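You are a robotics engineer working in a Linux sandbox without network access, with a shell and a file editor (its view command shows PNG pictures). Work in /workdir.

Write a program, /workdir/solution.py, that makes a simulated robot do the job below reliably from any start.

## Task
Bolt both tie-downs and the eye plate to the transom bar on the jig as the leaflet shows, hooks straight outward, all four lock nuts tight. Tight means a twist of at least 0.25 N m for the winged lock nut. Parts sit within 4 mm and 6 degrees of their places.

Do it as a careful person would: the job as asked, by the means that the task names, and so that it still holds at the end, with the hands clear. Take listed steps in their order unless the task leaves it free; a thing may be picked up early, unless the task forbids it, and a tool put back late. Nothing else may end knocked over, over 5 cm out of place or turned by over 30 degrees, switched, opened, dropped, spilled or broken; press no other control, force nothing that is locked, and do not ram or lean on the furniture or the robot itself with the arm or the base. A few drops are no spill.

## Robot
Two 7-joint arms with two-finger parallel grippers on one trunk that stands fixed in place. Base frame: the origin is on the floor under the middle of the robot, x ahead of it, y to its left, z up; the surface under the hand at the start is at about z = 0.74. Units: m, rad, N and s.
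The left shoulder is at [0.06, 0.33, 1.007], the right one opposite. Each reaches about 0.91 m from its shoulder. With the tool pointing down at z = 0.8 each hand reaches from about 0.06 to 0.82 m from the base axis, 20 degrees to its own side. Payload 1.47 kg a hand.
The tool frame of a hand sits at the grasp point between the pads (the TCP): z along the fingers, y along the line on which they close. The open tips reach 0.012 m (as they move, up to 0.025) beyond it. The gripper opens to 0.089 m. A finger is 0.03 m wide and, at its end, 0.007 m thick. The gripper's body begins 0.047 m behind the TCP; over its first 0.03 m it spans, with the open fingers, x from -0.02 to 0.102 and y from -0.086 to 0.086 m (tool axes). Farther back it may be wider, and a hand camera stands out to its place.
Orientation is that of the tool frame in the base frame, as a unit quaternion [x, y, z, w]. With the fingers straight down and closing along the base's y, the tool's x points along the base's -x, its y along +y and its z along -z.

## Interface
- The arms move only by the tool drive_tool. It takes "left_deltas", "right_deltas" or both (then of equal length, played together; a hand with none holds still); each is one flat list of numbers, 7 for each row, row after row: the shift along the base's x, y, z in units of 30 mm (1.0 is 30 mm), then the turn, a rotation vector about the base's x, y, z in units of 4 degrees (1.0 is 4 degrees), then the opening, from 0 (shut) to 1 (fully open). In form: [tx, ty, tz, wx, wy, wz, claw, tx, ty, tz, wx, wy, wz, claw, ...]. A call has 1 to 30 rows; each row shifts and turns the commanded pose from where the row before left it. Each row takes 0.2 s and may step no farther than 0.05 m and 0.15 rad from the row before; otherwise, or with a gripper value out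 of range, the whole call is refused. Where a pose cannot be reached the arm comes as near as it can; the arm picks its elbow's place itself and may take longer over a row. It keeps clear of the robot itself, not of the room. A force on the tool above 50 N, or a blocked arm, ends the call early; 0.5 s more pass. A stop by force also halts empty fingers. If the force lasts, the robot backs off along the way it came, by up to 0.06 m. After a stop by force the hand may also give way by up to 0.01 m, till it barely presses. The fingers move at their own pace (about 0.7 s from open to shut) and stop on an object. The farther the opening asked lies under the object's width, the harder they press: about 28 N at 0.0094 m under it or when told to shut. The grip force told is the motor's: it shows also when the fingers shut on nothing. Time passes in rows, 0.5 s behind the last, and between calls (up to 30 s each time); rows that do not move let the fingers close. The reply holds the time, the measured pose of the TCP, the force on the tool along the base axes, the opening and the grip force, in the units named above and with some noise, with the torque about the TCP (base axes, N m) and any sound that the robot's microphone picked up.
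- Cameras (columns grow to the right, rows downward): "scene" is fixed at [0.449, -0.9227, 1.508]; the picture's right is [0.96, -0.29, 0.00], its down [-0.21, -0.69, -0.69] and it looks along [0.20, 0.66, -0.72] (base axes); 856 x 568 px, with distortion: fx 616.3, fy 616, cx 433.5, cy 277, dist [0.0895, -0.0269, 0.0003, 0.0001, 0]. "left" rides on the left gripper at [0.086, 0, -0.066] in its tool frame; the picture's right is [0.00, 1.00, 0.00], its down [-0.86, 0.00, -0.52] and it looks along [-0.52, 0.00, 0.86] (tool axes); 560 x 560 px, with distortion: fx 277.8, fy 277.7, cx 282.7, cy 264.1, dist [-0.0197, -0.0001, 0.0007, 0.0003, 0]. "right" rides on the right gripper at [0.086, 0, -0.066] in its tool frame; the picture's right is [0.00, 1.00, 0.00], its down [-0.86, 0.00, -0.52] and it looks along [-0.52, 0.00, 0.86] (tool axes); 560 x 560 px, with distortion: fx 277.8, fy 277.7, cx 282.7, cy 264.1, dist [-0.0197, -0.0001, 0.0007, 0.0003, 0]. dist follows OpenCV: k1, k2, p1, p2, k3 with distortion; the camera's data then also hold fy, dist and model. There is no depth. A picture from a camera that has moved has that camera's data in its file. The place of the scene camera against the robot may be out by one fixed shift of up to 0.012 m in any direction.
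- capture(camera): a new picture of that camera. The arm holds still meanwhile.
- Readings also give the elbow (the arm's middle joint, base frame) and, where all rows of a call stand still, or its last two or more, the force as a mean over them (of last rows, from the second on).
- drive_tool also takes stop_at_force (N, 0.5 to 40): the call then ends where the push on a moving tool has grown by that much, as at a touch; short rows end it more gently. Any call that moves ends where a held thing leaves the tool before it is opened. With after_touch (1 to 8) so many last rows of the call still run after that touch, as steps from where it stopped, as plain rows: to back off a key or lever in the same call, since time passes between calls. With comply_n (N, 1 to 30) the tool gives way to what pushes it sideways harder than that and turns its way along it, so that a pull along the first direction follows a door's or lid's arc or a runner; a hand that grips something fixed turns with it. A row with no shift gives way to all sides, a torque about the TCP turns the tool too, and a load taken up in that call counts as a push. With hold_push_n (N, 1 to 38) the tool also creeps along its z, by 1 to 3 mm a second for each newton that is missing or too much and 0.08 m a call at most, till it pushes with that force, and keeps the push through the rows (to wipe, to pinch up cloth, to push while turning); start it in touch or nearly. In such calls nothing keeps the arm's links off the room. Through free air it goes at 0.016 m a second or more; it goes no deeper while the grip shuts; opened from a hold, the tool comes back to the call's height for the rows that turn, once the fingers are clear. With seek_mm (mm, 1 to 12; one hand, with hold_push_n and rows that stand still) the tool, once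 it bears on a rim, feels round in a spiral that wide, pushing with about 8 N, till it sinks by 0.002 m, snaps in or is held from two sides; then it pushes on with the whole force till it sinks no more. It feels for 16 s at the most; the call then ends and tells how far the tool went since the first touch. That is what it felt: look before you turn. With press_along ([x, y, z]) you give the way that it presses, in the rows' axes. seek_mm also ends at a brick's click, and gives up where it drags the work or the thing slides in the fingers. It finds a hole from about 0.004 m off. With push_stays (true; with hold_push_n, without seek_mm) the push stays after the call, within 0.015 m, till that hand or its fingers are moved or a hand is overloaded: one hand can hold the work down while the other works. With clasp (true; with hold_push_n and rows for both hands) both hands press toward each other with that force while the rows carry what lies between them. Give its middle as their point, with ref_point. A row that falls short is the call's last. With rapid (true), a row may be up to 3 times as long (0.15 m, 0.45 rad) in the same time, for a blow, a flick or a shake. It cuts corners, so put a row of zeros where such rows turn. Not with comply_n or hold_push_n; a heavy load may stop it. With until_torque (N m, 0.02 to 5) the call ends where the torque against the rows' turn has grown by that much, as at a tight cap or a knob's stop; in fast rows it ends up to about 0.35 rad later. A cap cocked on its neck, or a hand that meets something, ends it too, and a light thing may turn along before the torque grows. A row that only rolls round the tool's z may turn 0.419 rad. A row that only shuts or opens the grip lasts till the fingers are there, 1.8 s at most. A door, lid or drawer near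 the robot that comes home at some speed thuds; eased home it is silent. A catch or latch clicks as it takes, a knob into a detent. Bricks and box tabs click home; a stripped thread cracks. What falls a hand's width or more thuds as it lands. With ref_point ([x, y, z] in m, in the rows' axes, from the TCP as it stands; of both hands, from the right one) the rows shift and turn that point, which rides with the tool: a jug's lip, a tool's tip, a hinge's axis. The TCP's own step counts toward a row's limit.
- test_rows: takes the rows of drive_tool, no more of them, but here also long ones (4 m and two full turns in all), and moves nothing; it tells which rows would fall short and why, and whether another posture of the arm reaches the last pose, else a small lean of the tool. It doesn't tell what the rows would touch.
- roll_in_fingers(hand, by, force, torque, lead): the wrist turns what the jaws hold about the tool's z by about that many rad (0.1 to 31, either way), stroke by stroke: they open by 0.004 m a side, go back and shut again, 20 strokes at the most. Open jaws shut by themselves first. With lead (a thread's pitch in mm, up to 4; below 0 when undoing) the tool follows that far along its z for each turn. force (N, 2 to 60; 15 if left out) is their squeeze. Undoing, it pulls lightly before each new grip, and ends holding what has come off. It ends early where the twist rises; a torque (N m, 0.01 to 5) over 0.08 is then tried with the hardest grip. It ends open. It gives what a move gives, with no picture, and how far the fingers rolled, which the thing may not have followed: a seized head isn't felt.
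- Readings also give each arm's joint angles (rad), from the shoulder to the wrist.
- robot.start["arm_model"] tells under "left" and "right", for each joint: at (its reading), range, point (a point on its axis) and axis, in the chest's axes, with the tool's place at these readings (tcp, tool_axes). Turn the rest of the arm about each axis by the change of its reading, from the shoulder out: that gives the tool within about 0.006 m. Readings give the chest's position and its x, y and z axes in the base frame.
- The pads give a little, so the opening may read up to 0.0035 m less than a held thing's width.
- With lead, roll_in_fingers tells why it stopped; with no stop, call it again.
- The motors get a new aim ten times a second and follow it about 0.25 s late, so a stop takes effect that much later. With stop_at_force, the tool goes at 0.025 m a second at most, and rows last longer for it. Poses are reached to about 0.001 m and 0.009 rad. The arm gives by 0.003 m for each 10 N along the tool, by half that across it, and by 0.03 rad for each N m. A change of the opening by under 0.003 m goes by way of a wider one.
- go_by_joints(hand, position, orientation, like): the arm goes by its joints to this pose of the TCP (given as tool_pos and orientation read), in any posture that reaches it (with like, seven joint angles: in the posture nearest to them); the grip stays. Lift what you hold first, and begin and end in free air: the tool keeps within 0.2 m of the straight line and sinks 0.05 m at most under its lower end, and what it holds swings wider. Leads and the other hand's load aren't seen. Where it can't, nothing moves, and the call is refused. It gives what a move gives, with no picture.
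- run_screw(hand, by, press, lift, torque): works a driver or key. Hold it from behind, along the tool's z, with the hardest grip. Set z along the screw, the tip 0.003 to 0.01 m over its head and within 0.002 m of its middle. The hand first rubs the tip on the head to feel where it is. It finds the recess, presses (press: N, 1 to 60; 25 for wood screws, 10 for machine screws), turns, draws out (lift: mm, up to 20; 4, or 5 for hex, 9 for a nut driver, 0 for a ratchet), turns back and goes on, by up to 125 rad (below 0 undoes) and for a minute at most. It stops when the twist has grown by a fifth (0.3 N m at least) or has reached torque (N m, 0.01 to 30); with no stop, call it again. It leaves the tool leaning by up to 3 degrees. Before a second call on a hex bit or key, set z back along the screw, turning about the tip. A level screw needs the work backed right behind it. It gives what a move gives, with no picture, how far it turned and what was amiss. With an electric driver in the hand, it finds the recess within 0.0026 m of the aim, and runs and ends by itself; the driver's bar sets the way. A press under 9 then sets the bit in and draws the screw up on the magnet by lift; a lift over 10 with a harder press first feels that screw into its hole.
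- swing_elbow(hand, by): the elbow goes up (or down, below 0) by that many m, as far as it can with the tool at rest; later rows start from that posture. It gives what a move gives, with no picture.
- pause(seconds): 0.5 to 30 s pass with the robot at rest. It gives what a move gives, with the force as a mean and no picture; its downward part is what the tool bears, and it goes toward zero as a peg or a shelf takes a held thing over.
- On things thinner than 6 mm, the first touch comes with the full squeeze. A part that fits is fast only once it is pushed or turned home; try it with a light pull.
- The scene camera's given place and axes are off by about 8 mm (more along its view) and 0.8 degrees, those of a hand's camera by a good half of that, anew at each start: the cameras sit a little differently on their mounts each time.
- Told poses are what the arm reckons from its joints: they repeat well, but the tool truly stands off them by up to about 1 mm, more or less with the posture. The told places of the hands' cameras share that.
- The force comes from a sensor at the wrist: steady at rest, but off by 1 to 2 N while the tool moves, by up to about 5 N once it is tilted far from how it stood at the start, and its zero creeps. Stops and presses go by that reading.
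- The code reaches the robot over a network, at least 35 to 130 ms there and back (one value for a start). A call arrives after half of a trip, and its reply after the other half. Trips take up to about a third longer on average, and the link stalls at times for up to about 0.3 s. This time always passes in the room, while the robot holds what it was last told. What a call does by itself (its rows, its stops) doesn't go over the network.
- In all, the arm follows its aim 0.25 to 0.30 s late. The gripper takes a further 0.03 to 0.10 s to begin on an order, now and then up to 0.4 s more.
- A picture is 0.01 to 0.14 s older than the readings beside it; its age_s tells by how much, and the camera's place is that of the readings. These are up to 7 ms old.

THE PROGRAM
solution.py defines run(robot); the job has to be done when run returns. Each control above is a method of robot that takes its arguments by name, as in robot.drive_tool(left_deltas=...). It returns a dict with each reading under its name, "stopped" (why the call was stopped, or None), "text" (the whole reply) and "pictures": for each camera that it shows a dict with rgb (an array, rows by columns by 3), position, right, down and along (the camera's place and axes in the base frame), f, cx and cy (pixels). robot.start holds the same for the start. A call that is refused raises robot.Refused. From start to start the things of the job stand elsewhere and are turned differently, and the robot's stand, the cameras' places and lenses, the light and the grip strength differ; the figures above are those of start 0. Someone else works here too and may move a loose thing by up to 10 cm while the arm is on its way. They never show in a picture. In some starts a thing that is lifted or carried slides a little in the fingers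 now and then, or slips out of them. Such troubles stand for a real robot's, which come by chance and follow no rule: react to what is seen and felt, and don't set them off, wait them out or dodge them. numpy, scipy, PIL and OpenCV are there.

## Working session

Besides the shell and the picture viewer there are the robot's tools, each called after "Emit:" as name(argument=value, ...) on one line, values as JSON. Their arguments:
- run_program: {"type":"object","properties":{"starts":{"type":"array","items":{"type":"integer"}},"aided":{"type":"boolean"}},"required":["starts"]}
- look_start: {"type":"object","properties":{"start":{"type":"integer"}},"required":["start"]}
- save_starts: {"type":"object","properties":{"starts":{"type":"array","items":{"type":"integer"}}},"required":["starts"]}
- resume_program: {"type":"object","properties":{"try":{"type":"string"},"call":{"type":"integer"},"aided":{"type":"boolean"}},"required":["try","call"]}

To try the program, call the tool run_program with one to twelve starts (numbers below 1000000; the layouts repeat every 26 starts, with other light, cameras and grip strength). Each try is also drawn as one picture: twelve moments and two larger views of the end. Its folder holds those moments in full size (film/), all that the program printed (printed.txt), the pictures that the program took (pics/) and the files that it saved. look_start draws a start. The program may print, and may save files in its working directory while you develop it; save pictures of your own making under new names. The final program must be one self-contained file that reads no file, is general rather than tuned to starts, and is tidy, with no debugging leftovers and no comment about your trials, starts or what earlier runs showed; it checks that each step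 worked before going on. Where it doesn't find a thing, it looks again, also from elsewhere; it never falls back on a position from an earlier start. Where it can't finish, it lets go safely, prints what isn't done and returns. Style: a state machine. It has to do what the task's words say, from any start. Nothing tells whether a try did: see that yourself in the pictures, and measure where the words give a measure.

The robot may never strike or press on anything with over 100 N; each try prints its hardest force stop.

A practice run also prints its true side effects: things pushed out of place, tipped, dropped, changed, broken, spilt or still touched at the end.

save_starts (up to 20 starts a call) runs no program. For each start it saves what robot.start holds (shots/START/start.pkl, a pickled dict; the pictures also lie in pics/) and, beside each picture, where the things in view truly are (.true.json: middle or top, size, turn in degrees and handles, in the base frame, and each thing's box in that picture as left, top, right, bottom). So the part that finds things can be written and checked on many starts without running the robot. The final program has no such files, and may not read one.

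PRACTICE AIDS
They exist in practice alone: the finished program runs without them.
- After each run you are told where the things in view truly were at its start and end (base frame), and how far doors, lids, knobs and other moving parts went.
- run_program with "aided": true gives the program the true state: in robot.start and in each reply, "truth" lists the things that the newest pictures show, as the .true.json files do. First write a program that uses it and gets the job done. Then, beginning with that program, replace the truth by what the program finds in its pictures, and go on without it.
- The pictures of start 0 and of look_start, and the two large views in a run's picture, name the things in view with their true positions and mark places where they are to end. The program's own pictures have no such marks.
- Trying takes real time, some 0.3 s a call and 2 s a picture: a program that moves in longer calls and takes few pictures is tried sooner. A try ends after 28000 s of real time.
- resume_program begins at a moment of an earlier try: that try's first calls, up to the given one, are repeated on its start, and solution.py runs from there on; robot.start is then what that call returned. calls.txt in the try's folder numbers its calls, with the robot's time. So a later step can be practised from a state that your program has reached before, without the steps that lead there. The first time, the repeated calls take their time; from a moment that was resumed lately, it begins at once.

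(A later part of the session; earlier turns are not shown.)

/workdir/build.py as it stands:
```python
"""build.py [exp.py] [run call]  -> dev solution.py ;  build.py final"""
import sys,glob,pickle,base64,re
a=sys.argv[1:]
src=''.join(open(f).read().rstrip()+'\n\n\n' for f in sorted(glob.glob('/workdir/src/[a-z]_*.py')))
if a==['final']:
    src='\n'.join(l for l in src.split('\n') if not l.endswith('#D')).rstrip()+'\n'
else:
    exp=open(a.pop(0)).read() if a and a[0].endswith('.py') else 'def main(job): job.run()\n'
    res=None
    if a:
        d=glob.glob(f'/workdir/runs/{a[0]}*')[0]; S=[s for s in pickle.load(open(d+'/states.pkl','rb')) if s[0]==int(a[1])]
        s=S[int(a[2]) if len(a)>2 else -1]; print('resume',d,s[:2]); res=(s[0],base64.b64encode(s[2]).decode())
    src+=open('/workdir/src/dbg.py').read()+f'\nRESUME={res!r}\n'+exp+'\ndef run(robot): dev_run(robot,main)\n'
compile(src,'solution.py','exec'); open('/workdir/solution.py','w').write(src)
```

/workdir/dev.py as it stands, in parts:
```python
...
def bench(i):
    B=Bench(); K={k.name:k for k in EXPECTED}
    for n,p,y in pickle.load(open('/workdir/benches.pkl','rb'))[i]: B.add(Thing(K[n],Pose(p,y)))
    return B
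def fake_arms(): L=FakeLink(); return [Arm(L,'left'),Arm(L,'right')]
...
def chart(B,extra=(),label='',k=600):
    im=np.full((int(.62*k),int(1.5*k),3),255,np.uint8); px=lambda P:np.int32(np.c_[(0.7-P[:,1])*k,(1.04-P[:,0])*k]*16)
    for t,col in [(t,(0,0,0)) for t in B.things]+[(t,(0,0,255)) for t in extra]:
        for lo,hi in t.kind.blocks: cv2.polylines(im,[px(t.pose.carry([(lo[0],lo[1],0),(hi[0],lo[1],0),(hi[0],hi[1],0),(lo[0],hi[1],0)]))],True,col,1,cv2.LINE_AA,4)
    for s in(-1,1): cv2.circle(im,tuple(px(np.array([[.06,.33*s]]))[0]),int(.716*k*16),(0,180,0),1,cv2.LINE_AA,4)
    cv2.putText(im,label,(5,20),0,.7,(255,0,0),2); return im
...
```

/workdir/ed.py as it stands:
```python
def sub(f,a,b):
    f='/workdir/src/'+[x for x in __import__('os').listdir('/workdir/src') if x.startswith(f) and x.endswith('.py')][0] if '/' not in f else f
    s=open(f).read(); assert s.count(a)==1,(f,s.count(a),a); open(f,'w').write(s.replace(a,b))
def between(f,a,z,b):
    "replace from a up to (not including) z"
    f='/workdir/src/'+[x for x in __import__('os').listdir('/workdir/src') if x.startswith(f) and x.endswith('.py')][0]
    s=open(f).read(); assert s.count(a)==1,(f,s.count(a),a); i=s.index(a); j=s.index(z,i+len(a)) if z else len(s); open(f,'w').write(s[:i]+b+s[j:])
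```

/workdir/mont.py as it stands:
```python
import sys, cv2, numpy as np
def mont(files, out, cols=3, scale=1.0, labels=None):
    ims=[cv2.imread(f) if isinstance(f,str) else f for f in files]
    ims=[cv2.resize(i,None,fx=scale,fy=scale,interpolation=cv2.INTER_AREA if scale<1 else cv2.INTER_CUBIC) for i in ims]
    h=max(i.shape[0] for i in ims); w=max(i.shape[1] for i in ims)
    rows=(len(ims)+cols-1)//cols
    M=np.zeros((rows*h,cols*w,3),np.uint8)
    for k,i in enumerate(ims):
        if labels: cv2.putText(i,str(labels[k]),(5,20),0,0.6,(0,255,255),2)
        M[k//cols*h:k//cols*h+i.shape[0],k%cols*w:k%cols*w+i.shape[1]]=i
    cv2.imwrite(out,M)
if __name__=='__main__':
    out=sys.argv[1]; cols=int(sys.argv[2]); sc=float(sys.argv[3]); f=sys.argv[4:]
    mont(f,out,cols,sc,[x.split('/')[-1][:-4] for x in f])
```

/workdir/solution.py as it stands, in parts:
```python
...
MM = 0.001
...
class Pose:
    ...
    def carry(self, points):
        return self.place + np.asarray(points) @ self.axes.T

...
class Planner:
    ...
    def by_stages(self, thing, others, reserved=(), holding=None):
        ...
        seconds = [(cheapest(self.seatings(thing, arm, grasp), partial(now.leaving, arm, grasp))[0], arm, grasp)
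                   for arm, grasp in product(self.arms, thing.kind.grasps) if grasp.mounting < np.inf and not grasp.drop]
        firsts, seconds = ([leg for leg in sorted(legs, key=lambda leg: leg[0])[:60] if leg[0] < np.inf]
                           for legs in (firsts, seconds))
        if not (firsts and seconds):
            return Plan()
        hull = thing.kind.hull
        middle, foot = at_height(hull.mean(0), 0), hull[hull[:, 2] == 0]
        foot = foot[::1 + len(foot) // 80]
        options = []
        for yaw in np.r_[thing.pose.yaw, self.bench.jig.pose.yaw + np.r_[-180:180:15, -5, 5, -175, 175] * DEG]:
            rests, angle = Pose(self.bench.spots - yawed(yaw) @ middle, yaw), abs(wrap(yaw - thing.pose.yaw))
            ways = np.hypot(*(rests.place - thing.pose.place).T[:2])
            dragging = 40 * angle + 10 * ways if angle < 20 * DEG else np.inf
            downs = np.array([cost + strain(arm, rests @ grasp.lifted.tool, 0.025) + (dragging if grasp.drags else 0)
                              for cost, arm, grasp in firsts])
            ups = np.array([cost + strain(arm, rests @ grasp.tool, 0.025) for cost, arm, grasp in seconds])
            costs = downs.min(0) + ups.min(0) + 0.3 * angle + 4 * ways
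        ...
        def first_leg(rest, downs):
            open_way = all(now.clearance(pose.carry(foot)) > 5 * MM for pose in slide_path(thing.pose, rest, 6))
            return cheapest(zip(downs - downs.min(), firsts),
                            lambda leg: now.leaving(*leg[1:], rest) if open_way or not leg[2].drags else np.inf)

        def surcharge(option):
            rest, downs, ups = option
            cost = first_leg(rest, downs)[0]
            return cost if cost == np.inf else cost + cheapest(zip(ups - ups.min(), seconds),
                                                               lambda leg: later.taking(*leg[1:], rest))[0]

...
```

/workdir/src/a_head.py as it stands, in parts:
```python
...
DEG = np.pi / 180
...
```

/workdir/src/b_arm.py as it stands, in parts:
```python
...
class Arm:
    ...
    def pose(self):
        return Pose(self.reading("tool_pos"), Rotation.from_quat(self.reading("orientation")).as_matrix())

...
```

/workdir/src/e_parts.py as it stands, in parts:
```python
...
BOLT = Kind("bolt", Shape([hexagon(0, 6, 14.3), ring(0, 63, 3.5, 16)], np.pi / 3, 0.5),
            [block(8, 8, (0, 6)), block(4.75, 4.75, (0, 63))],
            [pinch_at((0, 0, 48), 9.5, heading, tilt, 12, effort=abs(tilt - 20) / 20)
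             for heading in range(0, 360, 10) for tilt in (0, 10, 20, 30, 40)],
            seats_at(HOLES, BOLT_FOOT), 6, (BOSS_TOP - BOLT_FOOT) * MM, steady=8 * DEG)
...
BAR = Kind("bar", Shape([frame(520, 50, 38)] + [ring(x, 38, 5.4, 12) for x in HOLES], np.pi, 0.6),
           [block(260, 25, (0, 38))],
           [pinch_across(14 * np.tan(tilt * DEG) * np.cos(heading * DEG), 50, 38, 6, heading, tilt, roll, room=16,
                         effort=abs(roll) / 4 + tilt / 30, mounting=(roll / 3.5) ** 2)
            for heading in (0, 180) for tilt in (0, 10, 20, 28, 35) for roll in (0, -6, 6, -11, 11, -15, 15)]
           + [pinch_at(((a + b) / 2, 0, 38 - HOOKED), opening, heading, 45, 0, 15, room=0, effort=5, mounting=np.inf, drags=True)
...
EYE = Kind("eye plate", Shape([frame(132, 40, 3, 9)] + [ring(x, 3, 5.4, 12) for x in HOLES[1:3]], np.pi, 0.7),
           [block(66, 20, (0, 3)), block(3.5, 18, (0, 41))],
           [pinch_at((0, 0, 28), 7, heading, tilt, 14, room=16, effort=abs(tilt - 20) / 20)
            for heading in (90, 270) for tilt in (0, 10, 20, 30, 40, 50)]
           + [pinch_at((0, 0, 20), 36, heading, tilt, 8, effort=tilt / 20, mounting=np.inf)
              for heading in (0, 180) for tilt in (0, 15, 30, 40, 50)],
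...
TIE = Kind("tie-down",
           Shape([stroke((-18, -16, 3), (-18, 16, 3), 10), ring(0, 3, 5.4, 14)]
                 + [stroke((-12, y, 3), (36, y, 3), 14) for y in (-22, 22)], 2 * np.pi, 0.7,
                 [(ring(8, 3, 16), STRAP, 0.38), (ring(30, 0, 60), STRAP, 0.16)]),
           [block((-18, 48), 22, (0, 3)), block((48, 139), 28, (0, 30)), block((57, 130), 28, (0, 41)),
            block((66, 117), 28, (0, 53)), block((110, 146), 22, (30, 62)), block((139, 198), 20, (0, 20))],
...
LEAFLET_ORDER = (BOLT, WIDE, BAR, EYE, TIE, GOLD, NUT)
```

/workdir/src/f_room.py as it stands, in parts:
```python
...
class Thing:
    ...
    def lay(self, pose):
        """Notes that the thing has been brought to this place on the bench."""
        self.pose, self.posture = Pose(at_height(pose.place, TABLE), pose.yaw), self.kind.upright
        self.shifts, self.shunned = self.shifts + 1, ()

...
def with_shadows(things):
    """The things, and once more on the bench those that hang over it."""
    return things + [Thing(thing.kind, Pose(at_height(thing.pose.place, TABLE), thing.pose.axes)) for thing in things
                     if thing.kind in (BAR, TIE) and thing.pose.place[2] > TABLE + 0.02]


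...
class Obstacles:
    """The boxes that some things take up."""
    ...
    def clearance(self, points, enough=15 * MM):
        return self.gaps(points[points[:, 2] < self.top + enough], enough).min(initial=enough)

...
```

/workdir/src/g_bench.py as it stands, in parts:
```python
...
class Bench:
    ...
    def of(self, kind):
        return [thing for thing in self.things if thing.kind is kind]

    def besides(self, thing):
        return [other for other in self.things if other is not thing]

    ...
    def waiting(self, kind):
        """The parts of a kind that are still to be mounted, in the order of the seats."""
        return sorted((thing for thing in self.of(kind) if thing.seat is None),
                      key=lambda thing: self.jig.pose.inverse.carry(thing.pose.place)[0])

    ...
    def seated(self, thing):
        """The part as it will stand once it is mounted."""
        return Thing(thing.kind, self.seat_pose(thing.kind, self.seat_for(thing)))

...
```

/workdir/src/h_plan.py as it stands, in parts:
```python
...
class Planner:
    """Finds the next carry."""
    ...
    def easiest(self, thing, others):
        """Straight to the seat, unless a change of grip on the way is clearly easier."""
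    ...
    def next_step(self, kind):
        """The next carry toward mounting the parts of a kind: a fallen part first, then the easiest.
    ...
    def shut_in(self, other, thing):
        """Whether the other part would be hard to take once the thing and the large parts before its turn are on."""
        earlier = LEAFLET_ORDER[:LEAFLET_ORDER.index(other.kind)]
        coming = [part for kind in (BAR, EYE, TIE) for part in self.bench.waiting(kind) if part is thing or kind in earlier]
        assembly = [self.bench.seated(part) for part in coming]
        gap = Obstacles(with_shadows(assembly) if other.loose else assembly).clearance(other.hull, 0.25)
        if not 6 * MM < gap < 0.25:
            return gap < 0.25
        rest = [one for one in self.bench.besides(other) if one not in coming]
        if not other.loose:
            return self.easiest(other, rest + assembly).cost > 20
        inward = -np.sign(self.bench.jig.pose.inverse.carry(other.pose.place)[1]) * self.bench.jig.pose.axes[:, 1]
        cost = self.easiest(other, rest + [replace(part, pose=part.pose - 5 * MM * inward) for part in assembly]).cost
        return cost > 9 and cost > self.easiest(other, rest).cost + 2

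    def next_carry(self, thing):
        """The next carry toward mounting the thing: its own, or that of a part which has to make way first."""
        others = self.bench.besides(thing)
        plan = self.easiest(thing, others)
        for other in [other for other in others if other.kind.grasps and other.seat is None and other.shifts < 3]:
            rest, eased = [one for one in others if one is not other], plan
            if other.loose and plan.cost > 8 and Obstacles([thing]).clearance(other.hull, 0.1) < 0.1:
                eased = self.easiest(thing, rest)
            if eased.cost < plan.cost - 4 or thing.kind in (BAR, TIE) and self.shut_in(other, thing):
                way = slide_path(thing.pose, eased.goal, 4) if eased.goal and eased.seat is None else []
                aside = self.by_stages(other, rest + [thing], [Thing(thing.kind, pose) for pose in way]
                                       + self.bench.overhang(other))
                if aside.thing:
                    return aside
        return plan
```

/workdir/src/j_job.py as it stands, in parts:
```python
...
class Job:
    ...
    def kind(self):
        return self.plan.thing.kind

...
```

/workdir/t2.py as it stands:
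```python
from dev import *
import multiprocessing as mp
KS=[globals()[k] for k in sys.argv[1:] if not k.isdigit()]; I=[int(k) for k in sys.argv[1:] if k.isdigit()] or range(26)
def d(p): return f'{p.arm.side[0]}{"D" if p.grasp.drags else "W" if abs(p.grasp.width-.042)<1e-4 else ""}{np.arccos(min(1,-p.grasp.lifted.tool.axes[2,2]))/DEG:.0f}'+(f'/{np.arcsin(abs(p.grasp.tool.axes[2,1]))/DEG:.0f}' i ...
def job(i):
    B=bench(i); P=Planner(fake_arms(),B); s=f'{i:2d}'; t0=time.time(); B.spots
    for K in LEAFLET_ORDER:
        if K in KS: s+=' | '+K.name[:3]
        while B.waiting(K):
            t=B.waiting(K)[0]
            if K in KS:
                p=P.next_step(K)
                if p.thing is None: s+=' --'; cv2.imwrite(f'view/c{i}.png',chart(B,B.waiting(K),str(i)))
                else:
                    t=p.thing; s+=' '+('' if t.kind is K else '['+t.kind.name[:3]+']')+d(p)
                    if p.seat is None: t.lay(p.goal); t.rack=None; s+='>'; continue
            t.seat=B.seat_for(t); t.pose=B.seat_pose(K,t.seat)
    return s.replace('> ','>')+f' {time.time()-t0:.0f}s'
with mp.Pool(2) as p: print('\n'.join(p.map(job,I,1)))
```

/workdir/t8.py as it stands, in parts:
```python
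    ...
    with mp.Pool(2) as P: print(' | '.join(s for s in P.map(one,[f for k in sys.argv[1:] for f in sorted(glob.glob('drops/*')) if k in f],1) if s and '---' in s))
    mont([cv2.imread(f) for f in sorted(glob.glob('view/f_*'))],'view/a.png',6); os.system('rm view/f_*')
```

```bash
cd /workdir; cat src/g_bench.py src/f_room.py
```

```text
# ---------------------------------------------------------------- what is on the bench

BENCH_MIDDLE, BENCH_REACH = np.array([0.73, -0.05, TABLE]), np.array([0.25, 0.68])
EXPECTED = {JIG: 1, BAR: 1, WIDE_RACK: 1, GOLD_RACK: 1, EYE: 1, TIE: 2, BOLT_RACK: 1, NUT: 4,
            WIDE: 4, GOLD: 4, BOLT: 4}  # the plainest first: what is found rules out its look-alikes


class Bench:
    """The things that have been found, and the looking for them."""

    def __init__(self):
        self.things = []

    def of(self, kind):
        return [thing for thing in self.things if thing.kind is kind]

    def besides(self, thing):
        return [other for other in self.things if other is not thing]

    def in_rack(self, rack):
        return [thing for thing in self.things if thing.rack is rack and thing.seat is None]

    def apart_from(self, thing):
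        """The things that do not move with this one."""
        return [other for other in self.besides(thing) if other not in self.in_rack(thing)]

    @property
    def mounted(self):
        return [self.jig] + [thing for thing in self.things if thing.seat is not None]

    @property
    def jig(self):
        return self.of(JIG)[0]

    def free_seats(self, kind):
        return [seat for seat in range(len(kind.seats)) if all(thing.seat != seat for thing in self.of(kind))]

    def seat_pose(self, kind, seat):
        return self.jig.pose @ kind.seats[seat]

    def waiting(self, kind):
        """The parts of a kind that are still to be mounted, in the order of the seats."""
        return sorted((thing for thing in self.of(kind) if thing.seat is None),
                      key=lambda thing: self.jig.pose.inverse.carry(thing.pose.place)[0])

    def seat_for(self, thing):
        return self.free_seats(thing.kind)[self.waiting(thing.kind).index(thing)]

    def seated(self, thing):
        """The part as it will stand once it is mounted."""
        return Thing(thing.kind, self.seat_pose(thing.kind, self.seat_for(thing)))

    def notice_seat(self, thing):
        """Counts the part as mounted if it has been found on a free seat. Returns whether it has."""
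        for seat in self.free_seats(thing.kind):
            if np.linalg.norm(thing.pose.place - self.seat_pose(thing.kind, seat).place) < 4 * MM and not thing.fallen:
                thing.seat = seat
        return thing.seat is not None

    def overhang(self, thing):
        """The room that the large parts other than this one will take once they are mounted."""
        return [self.seated(other) for kind in (BAR, TIE) for other in self.waiting(kind) if other is not thing]

    @cached_property
    def spots(self):
        """Places that are sure to be on the bench: those between the things as they first stood."""
        corners = np.vstack([thing.hull[:, :2] for thing in self.things])
        outline = cv2.convexHull(corners.astype(np.float32))
        ticks = [np.arange(low, high, pitch) for low, high, pitch in zip(corners.min(0), corners.max(0), (0.008, 0.02))]
        return np.array([(x, y, TABLE) for x, y in product(*ticks) if cv2.pointPolygonTest(outline, (x, y), True) > 0.02])

    def missing(self):
        return [kind for kind, count in EXPECTED.items() if len(self.of(kind)) < count]

    def candidates(self, posture, views, middle, reach, others, feet=(TABLE,)):
        """Where near middle the views show a thing in this posture, on one of the levels feet: (score, pose)."""
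        obstacles, shape = Obstacles(others), posture.shape
        for score, level in sweep(views, shape.laid(posture.pose), middle, reach, feet, obstacles):
            pose, spot = level @ posture.pose, level.place[None]
            borne = level.place[2] == TABLE or obstacles.clearance(spot) < MM
            free = (obstacles.clearance(spot + max(4 * MM, posture.pose.place[2]) * UP) > 2.5 * MM
                    and obstacles.clearance(pose.carry(shape.edges[:, :3])) > -3 * MM)
            if borne and free and shape.looks_right(views, pose):
                dbg("  candidate", pz(pose), score)  #D
                yield score, pose

    def take_stock(self, views):
        """Adds the things that the views show and that are still missing. A rack's parts come with the rack."""
        racked = [kind for rack_kind, kind, _, _ in STOCK if not self.of(rack_kind)]
        for kind in [kind for kind in self.missing() if kind not in racked]:
            for _, pose in self.candidates(kind.upright, views, BENCH_MIDDLE, BENCH_REACH, self.things):
                self.add(Thing(kind, fit(views, kind.shape.edges, pose, ON_LEVEL)[0]))
                if len(self.of(kind)) == EXPECTED[kind]:
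                    break

    def find_again(self, thing, views, middle, reach, postures):
        """Looks for a thing in its rack, then near middle in any of the postures. A rack takes its parts along."""
        kind = thing.kind
        if thing.rack:
            self.find_again(thing.rack, views, thing.rack.pose.place, 0.12, thing.rack.kind.postures)
            pose, support = fit(views, kind.shape.top, thing.rack.pose @ thing.nook, on_level(2 * MM))
            dbg("  nook", pz(pose), support)  #D
            if support > 0.5:
                thing.pose, thing.posture = pose, kind.upright
                return True
        others = [other for other in self.apart_from(thing) if not (other.kind is BOLT and kind in (WIDE, GOLD))]
        feet = Obstacles([other for other in others if other.kind.shape.span > kind.shape.span]).levels(middle, reach)
        found = [(score - 0.04 * sum(apart(pose.place, place) < 0.012 for place in thing.doubts), pose, posture)
                 for posture in postures
                 for score, pose in islice(self.candidates(posture, views, middle, reach, others, feet), 3)]
        found = [(score, pose, posture) for score, pose, posture in found if score > posture.shape.least]
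        if not found:
            return False
        _, pose, thing.posture = max(found, key=lambda candidate: candidate[0])
        if not thing.fallen:
            turned = wrap(pose.yaw - thing.pose.yaw, kind.shape.period) if kind.shape.period else 0.0
            pose = fit(views, kind.shape.edges, Pose(pose.place, thing.pose.yaw + turned), ON_LEVEL)[0]
        dbg("found", kind.name, pz(thing.pose), pz(pose), _)  #D
        for part in self.in_rack(thing):
            part.pose = pose @ part.nook
        thing.pose, thing.rack = pose, None
        return True

    def review(self, views):
        """Follows the things that somebody may have moved."""
        for thing in self.things:
            if thing.loose and not thing.fallen or self.in_rack(thing):
                self.find_again(thing, views, thing.pose.place, 0.12, [thing.posture])

    def pinpoint(self, view, edges, pose, freedom, landmarks=()):
        """Sights edges in the frame of pose: first together with those of the landmarks near them, then alone.

        Returns the pose, and the share of the edges that the view confirms.
        """
        obstacles = Obstacles(self.things)

        def shown(some):
            return some[~obstacles.hide(pose.carry(some[:, :3]), view.place)]

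        own = shown(edges)
        around = np.vstack([own] + [shown(carried(pose.inverse @ thing.pose, thing.kind.shape.edges))
                                    for thing in landmarks])
        around = around[cdist(around[:, :2], edges[:, :2]).min(1) < 0.03]
        coarse, support = sight(view, around, pose, freedom)
        if len(own) in (0, len(around)):
            return coarse, support
        fine, own_support = fit([view], own, coarse, on_level(MM), (2, 1.5))
        dbg("  pinpoint", (coarse.place - pose.place) / MM, (fine.place - coarse.place) / MM, len(own), len(around))  #D
        trusted = own_support > 0.6 and apart(fine.place, coarse.place) < 1.5 * MM
        return fine if trusted else coarse, max(support, own_support)

    def add(self, thing):
        """Notes a thing and, for a rack, the four parts that stand in it."""
        self.things.append(thing)
        if thing.kind is JIG and np.sin(thing.pose.yaw) < 0:
            thing.pose = thing.pose @ Pose((0, 0, 0), np.pi)
        for rack_kind, kind, pitch, z in STOCK:
            if thing.kind is rack_kind:
                nooks = [Pose(np.array([x, 0, z]) * MM) for x in row_of_four(pitch)]
                self.things += [Thing(kind, thing.pose @ nook, thing, nook) for nook in nooks]
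# ---------------------------------------------------------------- room and reach


@dataclass(eq=False)
class Thing:
    """One thing on the bench, where it was last seen. Its doubts are places at which taking it has failed."""
    kind: Kind
    pose: Pose
    rack: object = None
    nook: Pose = None
    seat: int = None
    shifts: int = 0
    shunned: tuple = ()
    doubts: tuple = ()

    def __post_init__(self):
        self.posture = self.kind.upright

    @property
    def loose(self):
        """Whether it is a part that lies on the bench by itself."""
        return bool(self.kind.grasps) and self.rack is None and self.seat is None

    @property
    def fallen(self):
        return self.posture is not self.kind.upright

    @property
    def hull(self):
        return self.pose.carry(self.kind.hull)

    @property
    def middle(self):
        return self.pose.carry(self.kind.shape.edges[:, :3].mean(0))

    def lay(self, pose):
        """Notes that the thing has been brought to this place on the bench."""
        self.pose, self.posture = Pose(at_height(pose.place, TABLE), pose.yaw), self.kind.upright
        self.shifts, self.shunned = self.shifts + 1, ()

    @property
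    def grasps(self):
        """The grasps that suit it where it stands, and are unlike those that have failed there.

        Only over a rack can the fingers reach below an upright thing.
        """
        return [grasp for grasp in self.posture.grasps if (self.fallen or not (grasp.sink if self.rack else grasp.drop))
                and all(np.abs(grasp.tool.axes - failed.tool.axes).max() > 0.12 for failed in self.shunned)]


def with_shadows(things):
    """The things, and once more on the bench those that hang over it."""
    return things + [Thing(thing.kind, Pose(at_height(thing.pose.place, TABLE), thing.pose.axes)) for thing in things
                     if thing.kind in (BAR, TIE) and thing.pose.place[2] > TABLE + 0.02]


def upward(points):
    """The points, and where they pass when they rise out from among the things."""
    return np.vstack([points + rise * UP for rise in np.arange(0, 0.101, 0.02)])


class Obstacles:
    """The boxes that some things take up."""

    def __init__(self, things):
        boxes = [(thing.pose, bounds) for thing in things for bounds in thing.kind.blocks]
        self.middles = np.reshape([pose.carry(bounds.mean(0)) for pose, bounds in boxes], (-1, 3))
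        self.halves = np.reshape([(high - low) / 2 for _, (low, high) in boxes], (-1, 3))
        self.axes = np.reshape([pose.axes for pose, _ in boxes], (-1, 3, 3))
        self.extents = (np.abs(self.axes) @ self.halves[..., None])[..., 0]
        self.top = (self.middles + self.extents)[:, 2].max(initial=TABLE)

    def near(self, points, margin):
        """The boxes that come within the margin of the points' bounds: middle, half size and axes of each."""
        near = ((self.middles + self.extents + margin > points.min(0, initial=np.inf))
                & (self.middles - self.extents - margin < points.max(0, initial=-np.inf))).all(1)
        return zip(self.middles[near, :, None], self.halves[near, :, None], self.axes[near])

    def gaps(self, points, enough):
        """How far each point keeps from the boxes, up to what is enough; below zero inside one."""
        points = np.ascontiguousarray(points.T)
        least = np.full(points.shape[1], enough)
        for middle, half, axes in self.near(points.T, enough):
            beyond = np.abs(axes.T @ (points - middle)) - half
            least = np.minimum(least, np.sqrt((np.maximum(beyond, 0) ** 2).sum(0)) + np.minimum(beyond.max(0), 0))
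        return least

    def clearance(self, points, enough=15 * MM):
        return self.gaps(points[points[:, 2] < self.top + enough], enough).min(initial=enough)

    def hide(self, points, eye):
        """Which of the points lie behind a box, seen from the eye."""
        hidden = np.zeros(len(points), bool)
        for middle, half, axes in self.near(np.vstack([points, eye]), 0.0):
            starts, ways = axes.T @ (points.T - middle), axes.T @ (eye - points).T + 1e-9
            first, second = (-half - starts) / ways, (half - starts) / ways
            hidden |= np.maximum(first, second).min(0) > np.maximum(np.minimum(first, second).max(0), 0.005)
        return hidden

    def levels(self, middle, reach):
        """The heights near middle at which something may come to rest: the bench's and those of broad, low boxes."""
        tops = (self.middles + self.extents)[:, 2]
        near = (np.abs(self.middles - middle) < self.extents + reach)[:, :2].all(1)
        return sorted({TABLE, *tops[near & (self.halves[:, :2].min(1) > 0.0125) & (tops < TABLE + 0.064)].round(4)})

    def crowding(self, arm, tool, opening, inward=0.0):
        """How tight the room is for the arm on its way down, and inward, to the pose; infinite where it would touch."""
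        hull, back = arm.hull(tool, opening), backed(tool, inward).place - tool.place
        low = hull[hull[:, 2] < self.top + 8 * MM]
        room = self.clearance(np.vstack([upward(low + back)] + [low, low + back / 2] * bool(inward)), 8 * MM)
        if room < MM or hull[:, 2].min() < TABLE + MM:
            return np.inf
        return ((8 * MM - room) / (4 * MM)) ** 2

    def taking(self, arm, grasp, pose):
        return self.crowding(arm, pose @ grasp.tool, grasp.width + grasp.room, grasp.inward)

    def leaving(self, arm, grasp, pose):
        return self.crowding(arm, pose @ grasp.lifted.tool + grasp.drop * UP,
                             min(FULL_OPENING, grasp.lifted.width + 6 * MM))


def strain(arm, tool, rise):
    """How hard it is for the arm to stand at the pose and to rise from it; infinite where it cannot."""
    spare, spin = np.minimum(arm.spare(tool), arm.spare(tool + rise * UP)), np.abs(arm.spin(tool))
    cost = (np.maximum(0.0, 0.035 - spare) / 0.012) ** 2 + (spin / (100 * DEG)) ** 2
    cost += 8 * np.maximum(0.0, 0.2 - arm.bend(tool))
    return np.where((spare < 0) | (spin > 160 * DEG), np.inf, cost)
```

```bash
cat /tmp/bash_jobs.1000/12a64911e419/stdout; ps aux | grep t2.py | grep -v grep
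```

```text
(no output)
```

```bash
cd /workdir; kill -- -$(cat /tmp/bash_jobs.1000/12a64911e419/pid); python3 - <<'E'
s=open('t2.py').read()
s=s.replace("with mp.Pool(2) as p: print('\\n'.join(p.map(job,I,1)))","with mp.Pool(2) as p:\n    for s in p.imap_unordered(job,I,1): print(s,flush=True)")
s=s.replace("            if K in KS:\n                p=P","            if len(s)>400: return s+' LOOP'\n            if K in KS:\n                p=P")
open('t2.py','w').write(s)
E
export OMP_NUM_THREADS=1; timeout 560 python3 t2.py BOLT WIDE BAR
```

```text
 1 | bol [wid]l20:2>[wid]l20:0>[wid]l20:0>[wid]l20:1>[wid]l20:0>[wid]l20:0>[wid]l20:3>[wid]l20:2>[wid]l20:2>[wid]l20:3>[wid]r20:1>[wid]r20:1>[eye]r0:1>r20:1>l20:0>l20:0>l20:1>l20:0>l20:0>l20:1>l20:1>l20:1>r20:2>l20:1>l20:1>[win]r45:13>[bar]lD45:14>r20:0 l20:0 l20:0 l20:0 | wid l20:0 r20:0 r20:0 l20:0 | bar r28:6 165s
 0 | bol [wid]r20:1>[wid]l20:0>[wid]l20:0>[wid]r20:3>[wid]r20:2>[wid]r20:2>[wid]l20:1>[wid]l20:1>[wid]l20:1>[wid]l20:1>[wid]l20:0>[wid]l20:0>r20:1>r20:0>r20:0>r20:1>l20:0>l20:0>l20:1>l20:0>l20:0>l20:1>l20:1>l20:1>[win]r20:3>[bar]r35/15:11>l20:0 r20:0 r20:0 l20:0 | wid r20:0 r20:0 l20:0 l20:0 | bar r28:3 224s
 2 | bol [wid]r20:0>[wid]l20:0>[wid]l20:0>[wid]r20:1>[wid]r20:1>[wid]r20:1>[wid]l20:1>[wid]l20:0>[wid]l20:0>[wid]l20:1>[wid]l20:0>[wid]l20:0>[tie]l0:7>r20:0>r20:0>r20:0>r20:1>r20:0>r20:0>r20:1>l20:1>l20:1>l20:1>l20:0>l20:0>[bar]rD45:12>l20:0 l20:0 r20:0 r20:0 | wid r20:0 r20:0 l20:0 l10:4 | bar l28:4 159s
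 3 | bol [wid]l20:1>[wid]l20:0>[wid]l20:0>[wid]l20:1>[wid]l20:0>[wid]l20:0>[wid]l20:1>[wid]r20:0>[wid]r20:0>[wid]l20:2>[wid]l20:1>[wid]l20:1>[eye]r20:3>r20:0>r20:0>r20:0>r20:1>r20:0>r20:0>r20:1>r20:0>r20:0>l20:1>l20:1>l20:1>[win]r0:4>[bar]rD45:27>[bar]r20/15:9>r20:0 r20:0 r20:0 r20:0 | wid r20:0 r20:0 r20:0 l20:0 | bar r20:1 155s
 4 | bol [wid]l20:1>[wid]r20:0>[wid]r20:0>[wid]l20:2>[wid]l20:0>[wid]l20:0>[wid]l20:2>[wid]r20:0>[wid]r20:0>[wid]l20:2>[wid]l20:1>[wid]l20:1>r20:1>l20:0>l20:0>l20:1>l20:0>l20:0>r20:1>r20:1>r20:1>l20:1>l20:0>l20:0>[win]r45:5>[win]r0:2>[bar]l20/15:8>r20:0 l20:0 r20:0 l20:0 | wid r20:0 l20:0 r20:0 l20:1 | bar l20:1 209s
```

```bash
cd /workdir; cat > e1.py <<'E'
from ed import *
sub('h_',"""        for other in [other for other in others if other.kind.grasps and other.seat is None and other.shifts < 3]:
            rest, eased""","""        for other in [other for other in others if other.kind.grasps and other.seat is None and other.shifts < 3]:
            rest, eased""")
sub('h_',"""        earlier = LEAFLET_ORDER[:LEAFLET_ORDER.index(other.kind)]
        coming""","""        earlier = LEAFLET_ORDER[:LEAFLET_ORDER.index(other.kind)]
        if BAR not in earlier:
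            return False
        coming""")
E
python3 e1.py; export OMP_NUM_THREADS=1; timeout 575 python3 t2.py BOLT WIDE BAR
```

```text
 1 | bol [eye]r0:1>[win]r45:9>[bar]lD45:14>l20:0 l20:0 l20:0 r20:0 | wid l20:0 l20:1 l20:1 l30:2 | bar r28:6 35s
 0 | bol [win]r20:3>[bar]r35/15:11>l20:0 l20:0 r20:0 r20:0 | wid r20:0 r20:0 l20:1 l20:1 | bar r28:3 37s
 2 | bol [tie]l0:3>[bar]rD45:10>r20:0 r20:0 r20:0 r20:0 | wid r20:0 r20:0 l20:0 l20:1 | bar l28:2 29s
 3 | bol [eye]r20:2>[bar]rD45:27>[bar]r20/15:8>l20:0 r20:0 r20:0 r20:0 | wid r20:0 l20:1 r30:1 l30:1 | bar r20:1 29s
 4 | bol [win]r30:4>[win]r0:2>[bar]l20/15:8>l20:0 l20:0 l20:0 l20:0 | wid l20:0 l20:0 l20:1 l20:1 | bar l20:1 33s
 5 | bol [win]r0:1>[bar]r20/15:8>l20:0 l20:0 r20:0 r20:0 | wid r20:0 r20:0 r20:0 l20:0 | bar r0:1 39s
 7 | bol [win]r0:3>[bar]r28/15:8>r20:0 r20:0 l20:0 l20:0 | wid l20:0 l20:1 r20:1 l20:1 | bar r10:1 31s
 6 | bol [win]r0:1>[bar]rD45:17>r20:0 r20:0 r20:0 r20:0 | wid l20:0 l20:1 r20:1 l20:1 | bar l28:3 47s
 9 | bol [tie]l10/8:7>[win]r15:5>[bar]rD45:13>r20:0 r20:0 r20:0 r20:0 | wid l20:0 l20:1 l30:2 l40:2 | bar l28:2 34s
 8 | bol [tie]l0:3>[win]r0:1>[win]r0:2>[win]r0:1>[bar]lD45:12>r20:0 r20:0 r20:0 r20:0 | wid r20:0 l20:1 l20:1 r20:0 | bar r28:4 58s
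10 | bol l20:0 l20:0 r20:0 r20:0 | wid r20:0 r20:0 l20:1 l20:1 | bar r28/6:8 29s
12 | bol [win]r0:3>[bar]lD45:17>r20:0 r20:0 r20:0 l20:0 | wid l20:0 l20:0 l20:0 l20:0 | bar l28:7 36s
11 | bol [gol]r20:1>[win]r0:1>[win]r10:3>[bar]rD45:13>r20:0 r20:0 r20:0 r20:0 | wid r20:0 l20:0 l20:1 r20:0 | bar l28:2 55s
13 | bol [bar]rD45:41>[bar]r35/15:12>r20:0 r20:0 r20:0 l20:0 | wid l20:0 l20:1 r30:1 l40:2 | bar r28:5 27s
14 | bol [tie]l10:2>[win]r0:3>[bar]r35/15:12>r20:0 l20:0 l20:0 r20:0 | wid l20:0 l20:1 l20:1 r30:2 | bar r28:3 47s
15 | bol [eye]r20:2>[bar]rD45:29>[bar]r20/15:9>l20:0 r20:0 r20:0 r20:0 | wid r20:0 r20:0 l20:0 r30:1 | bar r28:2 42s
16 | bol r20:0 r20:0 r20:0 l20:0 | wid l20:0 l20:0 l20:1 l20:1 | bar l35/6:9 26s
17 | bol [tie]l0:5>[tie]l0:5>[tie]l0:5>[bar]rD45:13>r20:0 r20:0 r20:0 r20:0 | wid r20:0 l20:0 l20:1 r20:1 | bar l28:6 52s
18 | bol [eye]r20:1>[win]r0:2>[bar]lD45:14>r20:0 r20:0 r20:0 r20:0 | wid l20:0 l20:1 l30:1 l40:2 | bar r28:6 58s
20 | bol [win]l0:4>r20:0 r20:0 r20:0 l20:0 | wid l20:0 l20:0 l20:1 l20:1 | bar l35/6:6 17s
19 | bol [eye]r0:4>[win]r0:1>[win]r20:4>[bar]r28/15:8>r20:0 r20:0 r20:0 r20:0 | wid r20:0 r20:0 l20:0 l20:1 | bar r0:1 42s
21 | bol [win]r0:2>[bar]r35/15:19>l20:0 l20:0 r20:0 r20:0 | wid l20:0 r20:0 l20:0 r30:1 | bar r28:6 33s
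22 | bol [tie]l0:3>[win]r0:2>[bar]r20/11:6>l20:0 l20:0 l20:0 r20:0 | wid r20:0 l20:0 l20:1 l20:1 | bar r20:1 30s
23 | bol [tie]l10/8:6>[win]r0:1>[win]r0:2>[win]r10:3>[bar]rD45:14>r20:0 r20:0 r20:0 r20:0 | wid r20:0 l20:1 l20:1 r20:1 | bar r28:4 46s
24 | bol [eye]r20:1>[bar]rD45:29>[tie]r20/15:9>[bar]r10/15:10>r20:0 r20:0 r20:0 r20:0 | wid r20:0 r20:0 r20:0 r20:0 | bar r10:1 44s
25 | bol [tie]l0:2>[eye]r0:1>[bar]rD45:13>l20:0 l20:0 l20:0 r20:0 | wid r20:0 l20:0 l20:1 l20:1 | bar r28:4 24s
```

```bash
cd /workdir; export OMP_NUM_THREADS=1; cat > t.py <<'E'
from dev import *
B=bench(17); P=Planner(fake_arms(),B); B.spots
ims=[]
for k in range(4):
    p=P.next_step(BOLT); t=p.thing
    print(t.kind.name,B.of(t.kind).index(t),t.pose.place,t.pose.yaw/DEG,'->',p.goal.place,p.goal.yaw/DEG,p.cost)
    if t.kind is TIE:
        bar=B.of(BAR)[0]
        assembly=[B.seated(x) for x in B.waiting(BAR)+B.waiting(EYE)]
        print('  shut',P.shut_in(t,bar), Obstacles(with_shadows(assembly)).clearance(t.hull,.25), P.easiest(t,[o for o in B.besides(t) if o.kind not in (BAR,EYE)]+assembly).cost, P.easiest(t,[o for o in B.besides(t) if o.kind not in (BAR,EYE)]).cost,P.easiest(bar,B.besides(bar)).cost)
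    ims.append(chart(B,[t],str(k)))
    t.lay(p.goal)
cv2.imwrite('view/a.png',np.hstack(ims[:2]))
E
python3 t.py & (timeout 400 python3 -u fake.py 11 0 1 2 | tail -40); wait
```

```text
tie-down 1 [0.7401 0.3689 0.74  ] -105.21387078072512 -> [0.6772 0.2977 0.74  ] -105.21387078072512 5.094194709907464
  shut False 0.027462616784738048 1.1124532755369794 1.1124532755369794 21.961652367925673
tie-down 1 [0.6772 0.2977 0.74  ] -105.21387078072512 -> [0.6772 0.2977 0.74  ] -105.21387078072512 4.833258420649448
  shut True 0.004493073617103657 1.23170875886419 1.23170875886419 13.331256144428359
tie-down 1 [0.6772 0.2977 0.74  ] -105.21387078072512 -> [0.6772 0.2977 0.74  ] -105.21387078072512 4.833258420649448
  shut True 0.004493073617103657 1.23170875886419 1.23170875886419 13.331256144428359
bar 0 [ 0.8425 -0.0578  0.74  ] 92.2241170267811 -> [0.7474 0.1028 0.74  ] 92.2241170267811 13.331256144428359
done: all parts are mounted and all four nuts are tight
== layout 11 seed 0 calls 773 setbacks 0 101 s
check_bolt: the bolt does not stand upright
check_bolt: the bolt does not stand upright
check_bolt: the bolt does not stand upright
check_bolt: the bolt does not stand upright
pick: the part has slipped out of the fingers
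approach: the wide washer is not where it was seen
check: the wide washer is not on its seat
review: the left arm was stopped on its way: force
approach: the eye plate is not where it was seen
run_down: the fingers were stopped above the nut: blocked
thread: the part has slipped out of the fingers
choose: no way is left to mount the wing nut
choose: no way is left to mount the wing nut
not done: 2 x wing nut not mounted
== layout 11 seed 1 calls 1109 setbacks 13 151 s
pick: the fingers met something on their way down to the bolt
approach: the right arm was stopped on its way: blocked
review: the right arm was stopped on its way: force
approach: the gold washer is not where it was seen
insert: the part has slipped out of the fingers
done: all parts are mounted and all four nuts are tight
== layout 11 seed 2 calls 948 setbacks 5 101 s
```

```bash
cd /workdir; export OMP_NUM_THREADS=1; cat > e1.py <<'E'
from ed import *
sub('h_',"""        foot = foot[::1 + len(foot) // 80]
""","""        corners = cv2.convexHull(foot[:, :2].astype(np.float32), returnPoints=False).ravel()
        foot = np.vstack([foot[::1 + len(foot) // 70], foot[corners]])
""")
E
python3 e1.py; python3 t.py; python3 build.py; wc -l solution.py
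```

```text
tie-down 1 [0.7401 0.3689 0.74  ] -105.21387078072512 -> [0.6772 0.2977 0.74  ] -105.21387078072512 5.094194709907464
  shut False 0.027462616784738048 1.1124532755369794 1.1124532755369794 24.11838338143991
tie-down 1 [0.6772 0.2977 0.74  ] -105.21387078072512 -> [0.6772 0.2977 0.74  ] -105.21387078072512 4.833258420649448
  shut True 0.004493073617103657 1.23170875886419 1.23170875886419 13.331256144428359
tie-down 1 [0.6772 0.2977 0.74  ] -105.21387078072512 -> [0.6772 0.2977 0.74  ] -105.21387078072512 4.833258420649448
  shut True 0.004493073617103657 1.23170875886419 1.23170875886419 13.331256144428359
bar 0 [ 0.8425 -0.0578  0.74  ] 92.2241170267811 -> [0.7474 0.1028 0.74  ] 92.2241170267811 13.331256144428359
2177 solution.py
```

```bash
cd /workdir; export OMP_NUM_THREADS=1; cat > e1.py <<'E'
from ed import *
sub('h_',"""        corners = cv2.convexHull(foot[:, :2].astype(np.float32), returnPoints=False).ravel()
        foot = np.vstack([foot[::1 + len(foot) // 70], foot[corners]])
""","""        foot = foot[::1 + len(foot) // 80]
""")
sub('h_',"""            rest, downs, ups = option
            cost = first_leg(rest, downs)[0]
""","""            rest, downs, ups = option
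            cost = first_leg(rest, downs)[0] if later.clearance(rest.carry(hull)) > 6.5 * MM else np.inf
""")
E
python3 e1.py; python3 t.py 2>&1 | head -5; python3 build.py; wc -l solution.py; (nohup python3 t2.py BOLT WIDE BAR EYE TIE GOLD NUT > p.out 2>&1 &)
```

```text
tie-down 1 [0.7401 0.3689 0.74  ] -105.21387078072512 -> [0.6772 0.3177 0.74  ] -105.21387078072512 6.620269076098168
  shut False 0.027462616784738048 1.1124532755369794 1.1124532755369794 24.882898539183394
bar 0 [ 0.8425 -0.0578  0.74  ] 92.2241170267811 -> [0.7474 0.1028 0.74  ] 92.2241170267811 13.331256144428359
bolt 0 [ 0.5681 -0.0602  0.746 ] 109.4268518454233 -> [ 0.6852 -0.2349  0.7536] 90.01353774981047 0.0004043589583353715
bolt 0 [ 0.6852 -0.2349  0.74  ] 90.01353774981047 -> [ 0.6852 -0.2349  0.7536] 90.01353774981047 0.00037526051837273274
2176 solution.py
```

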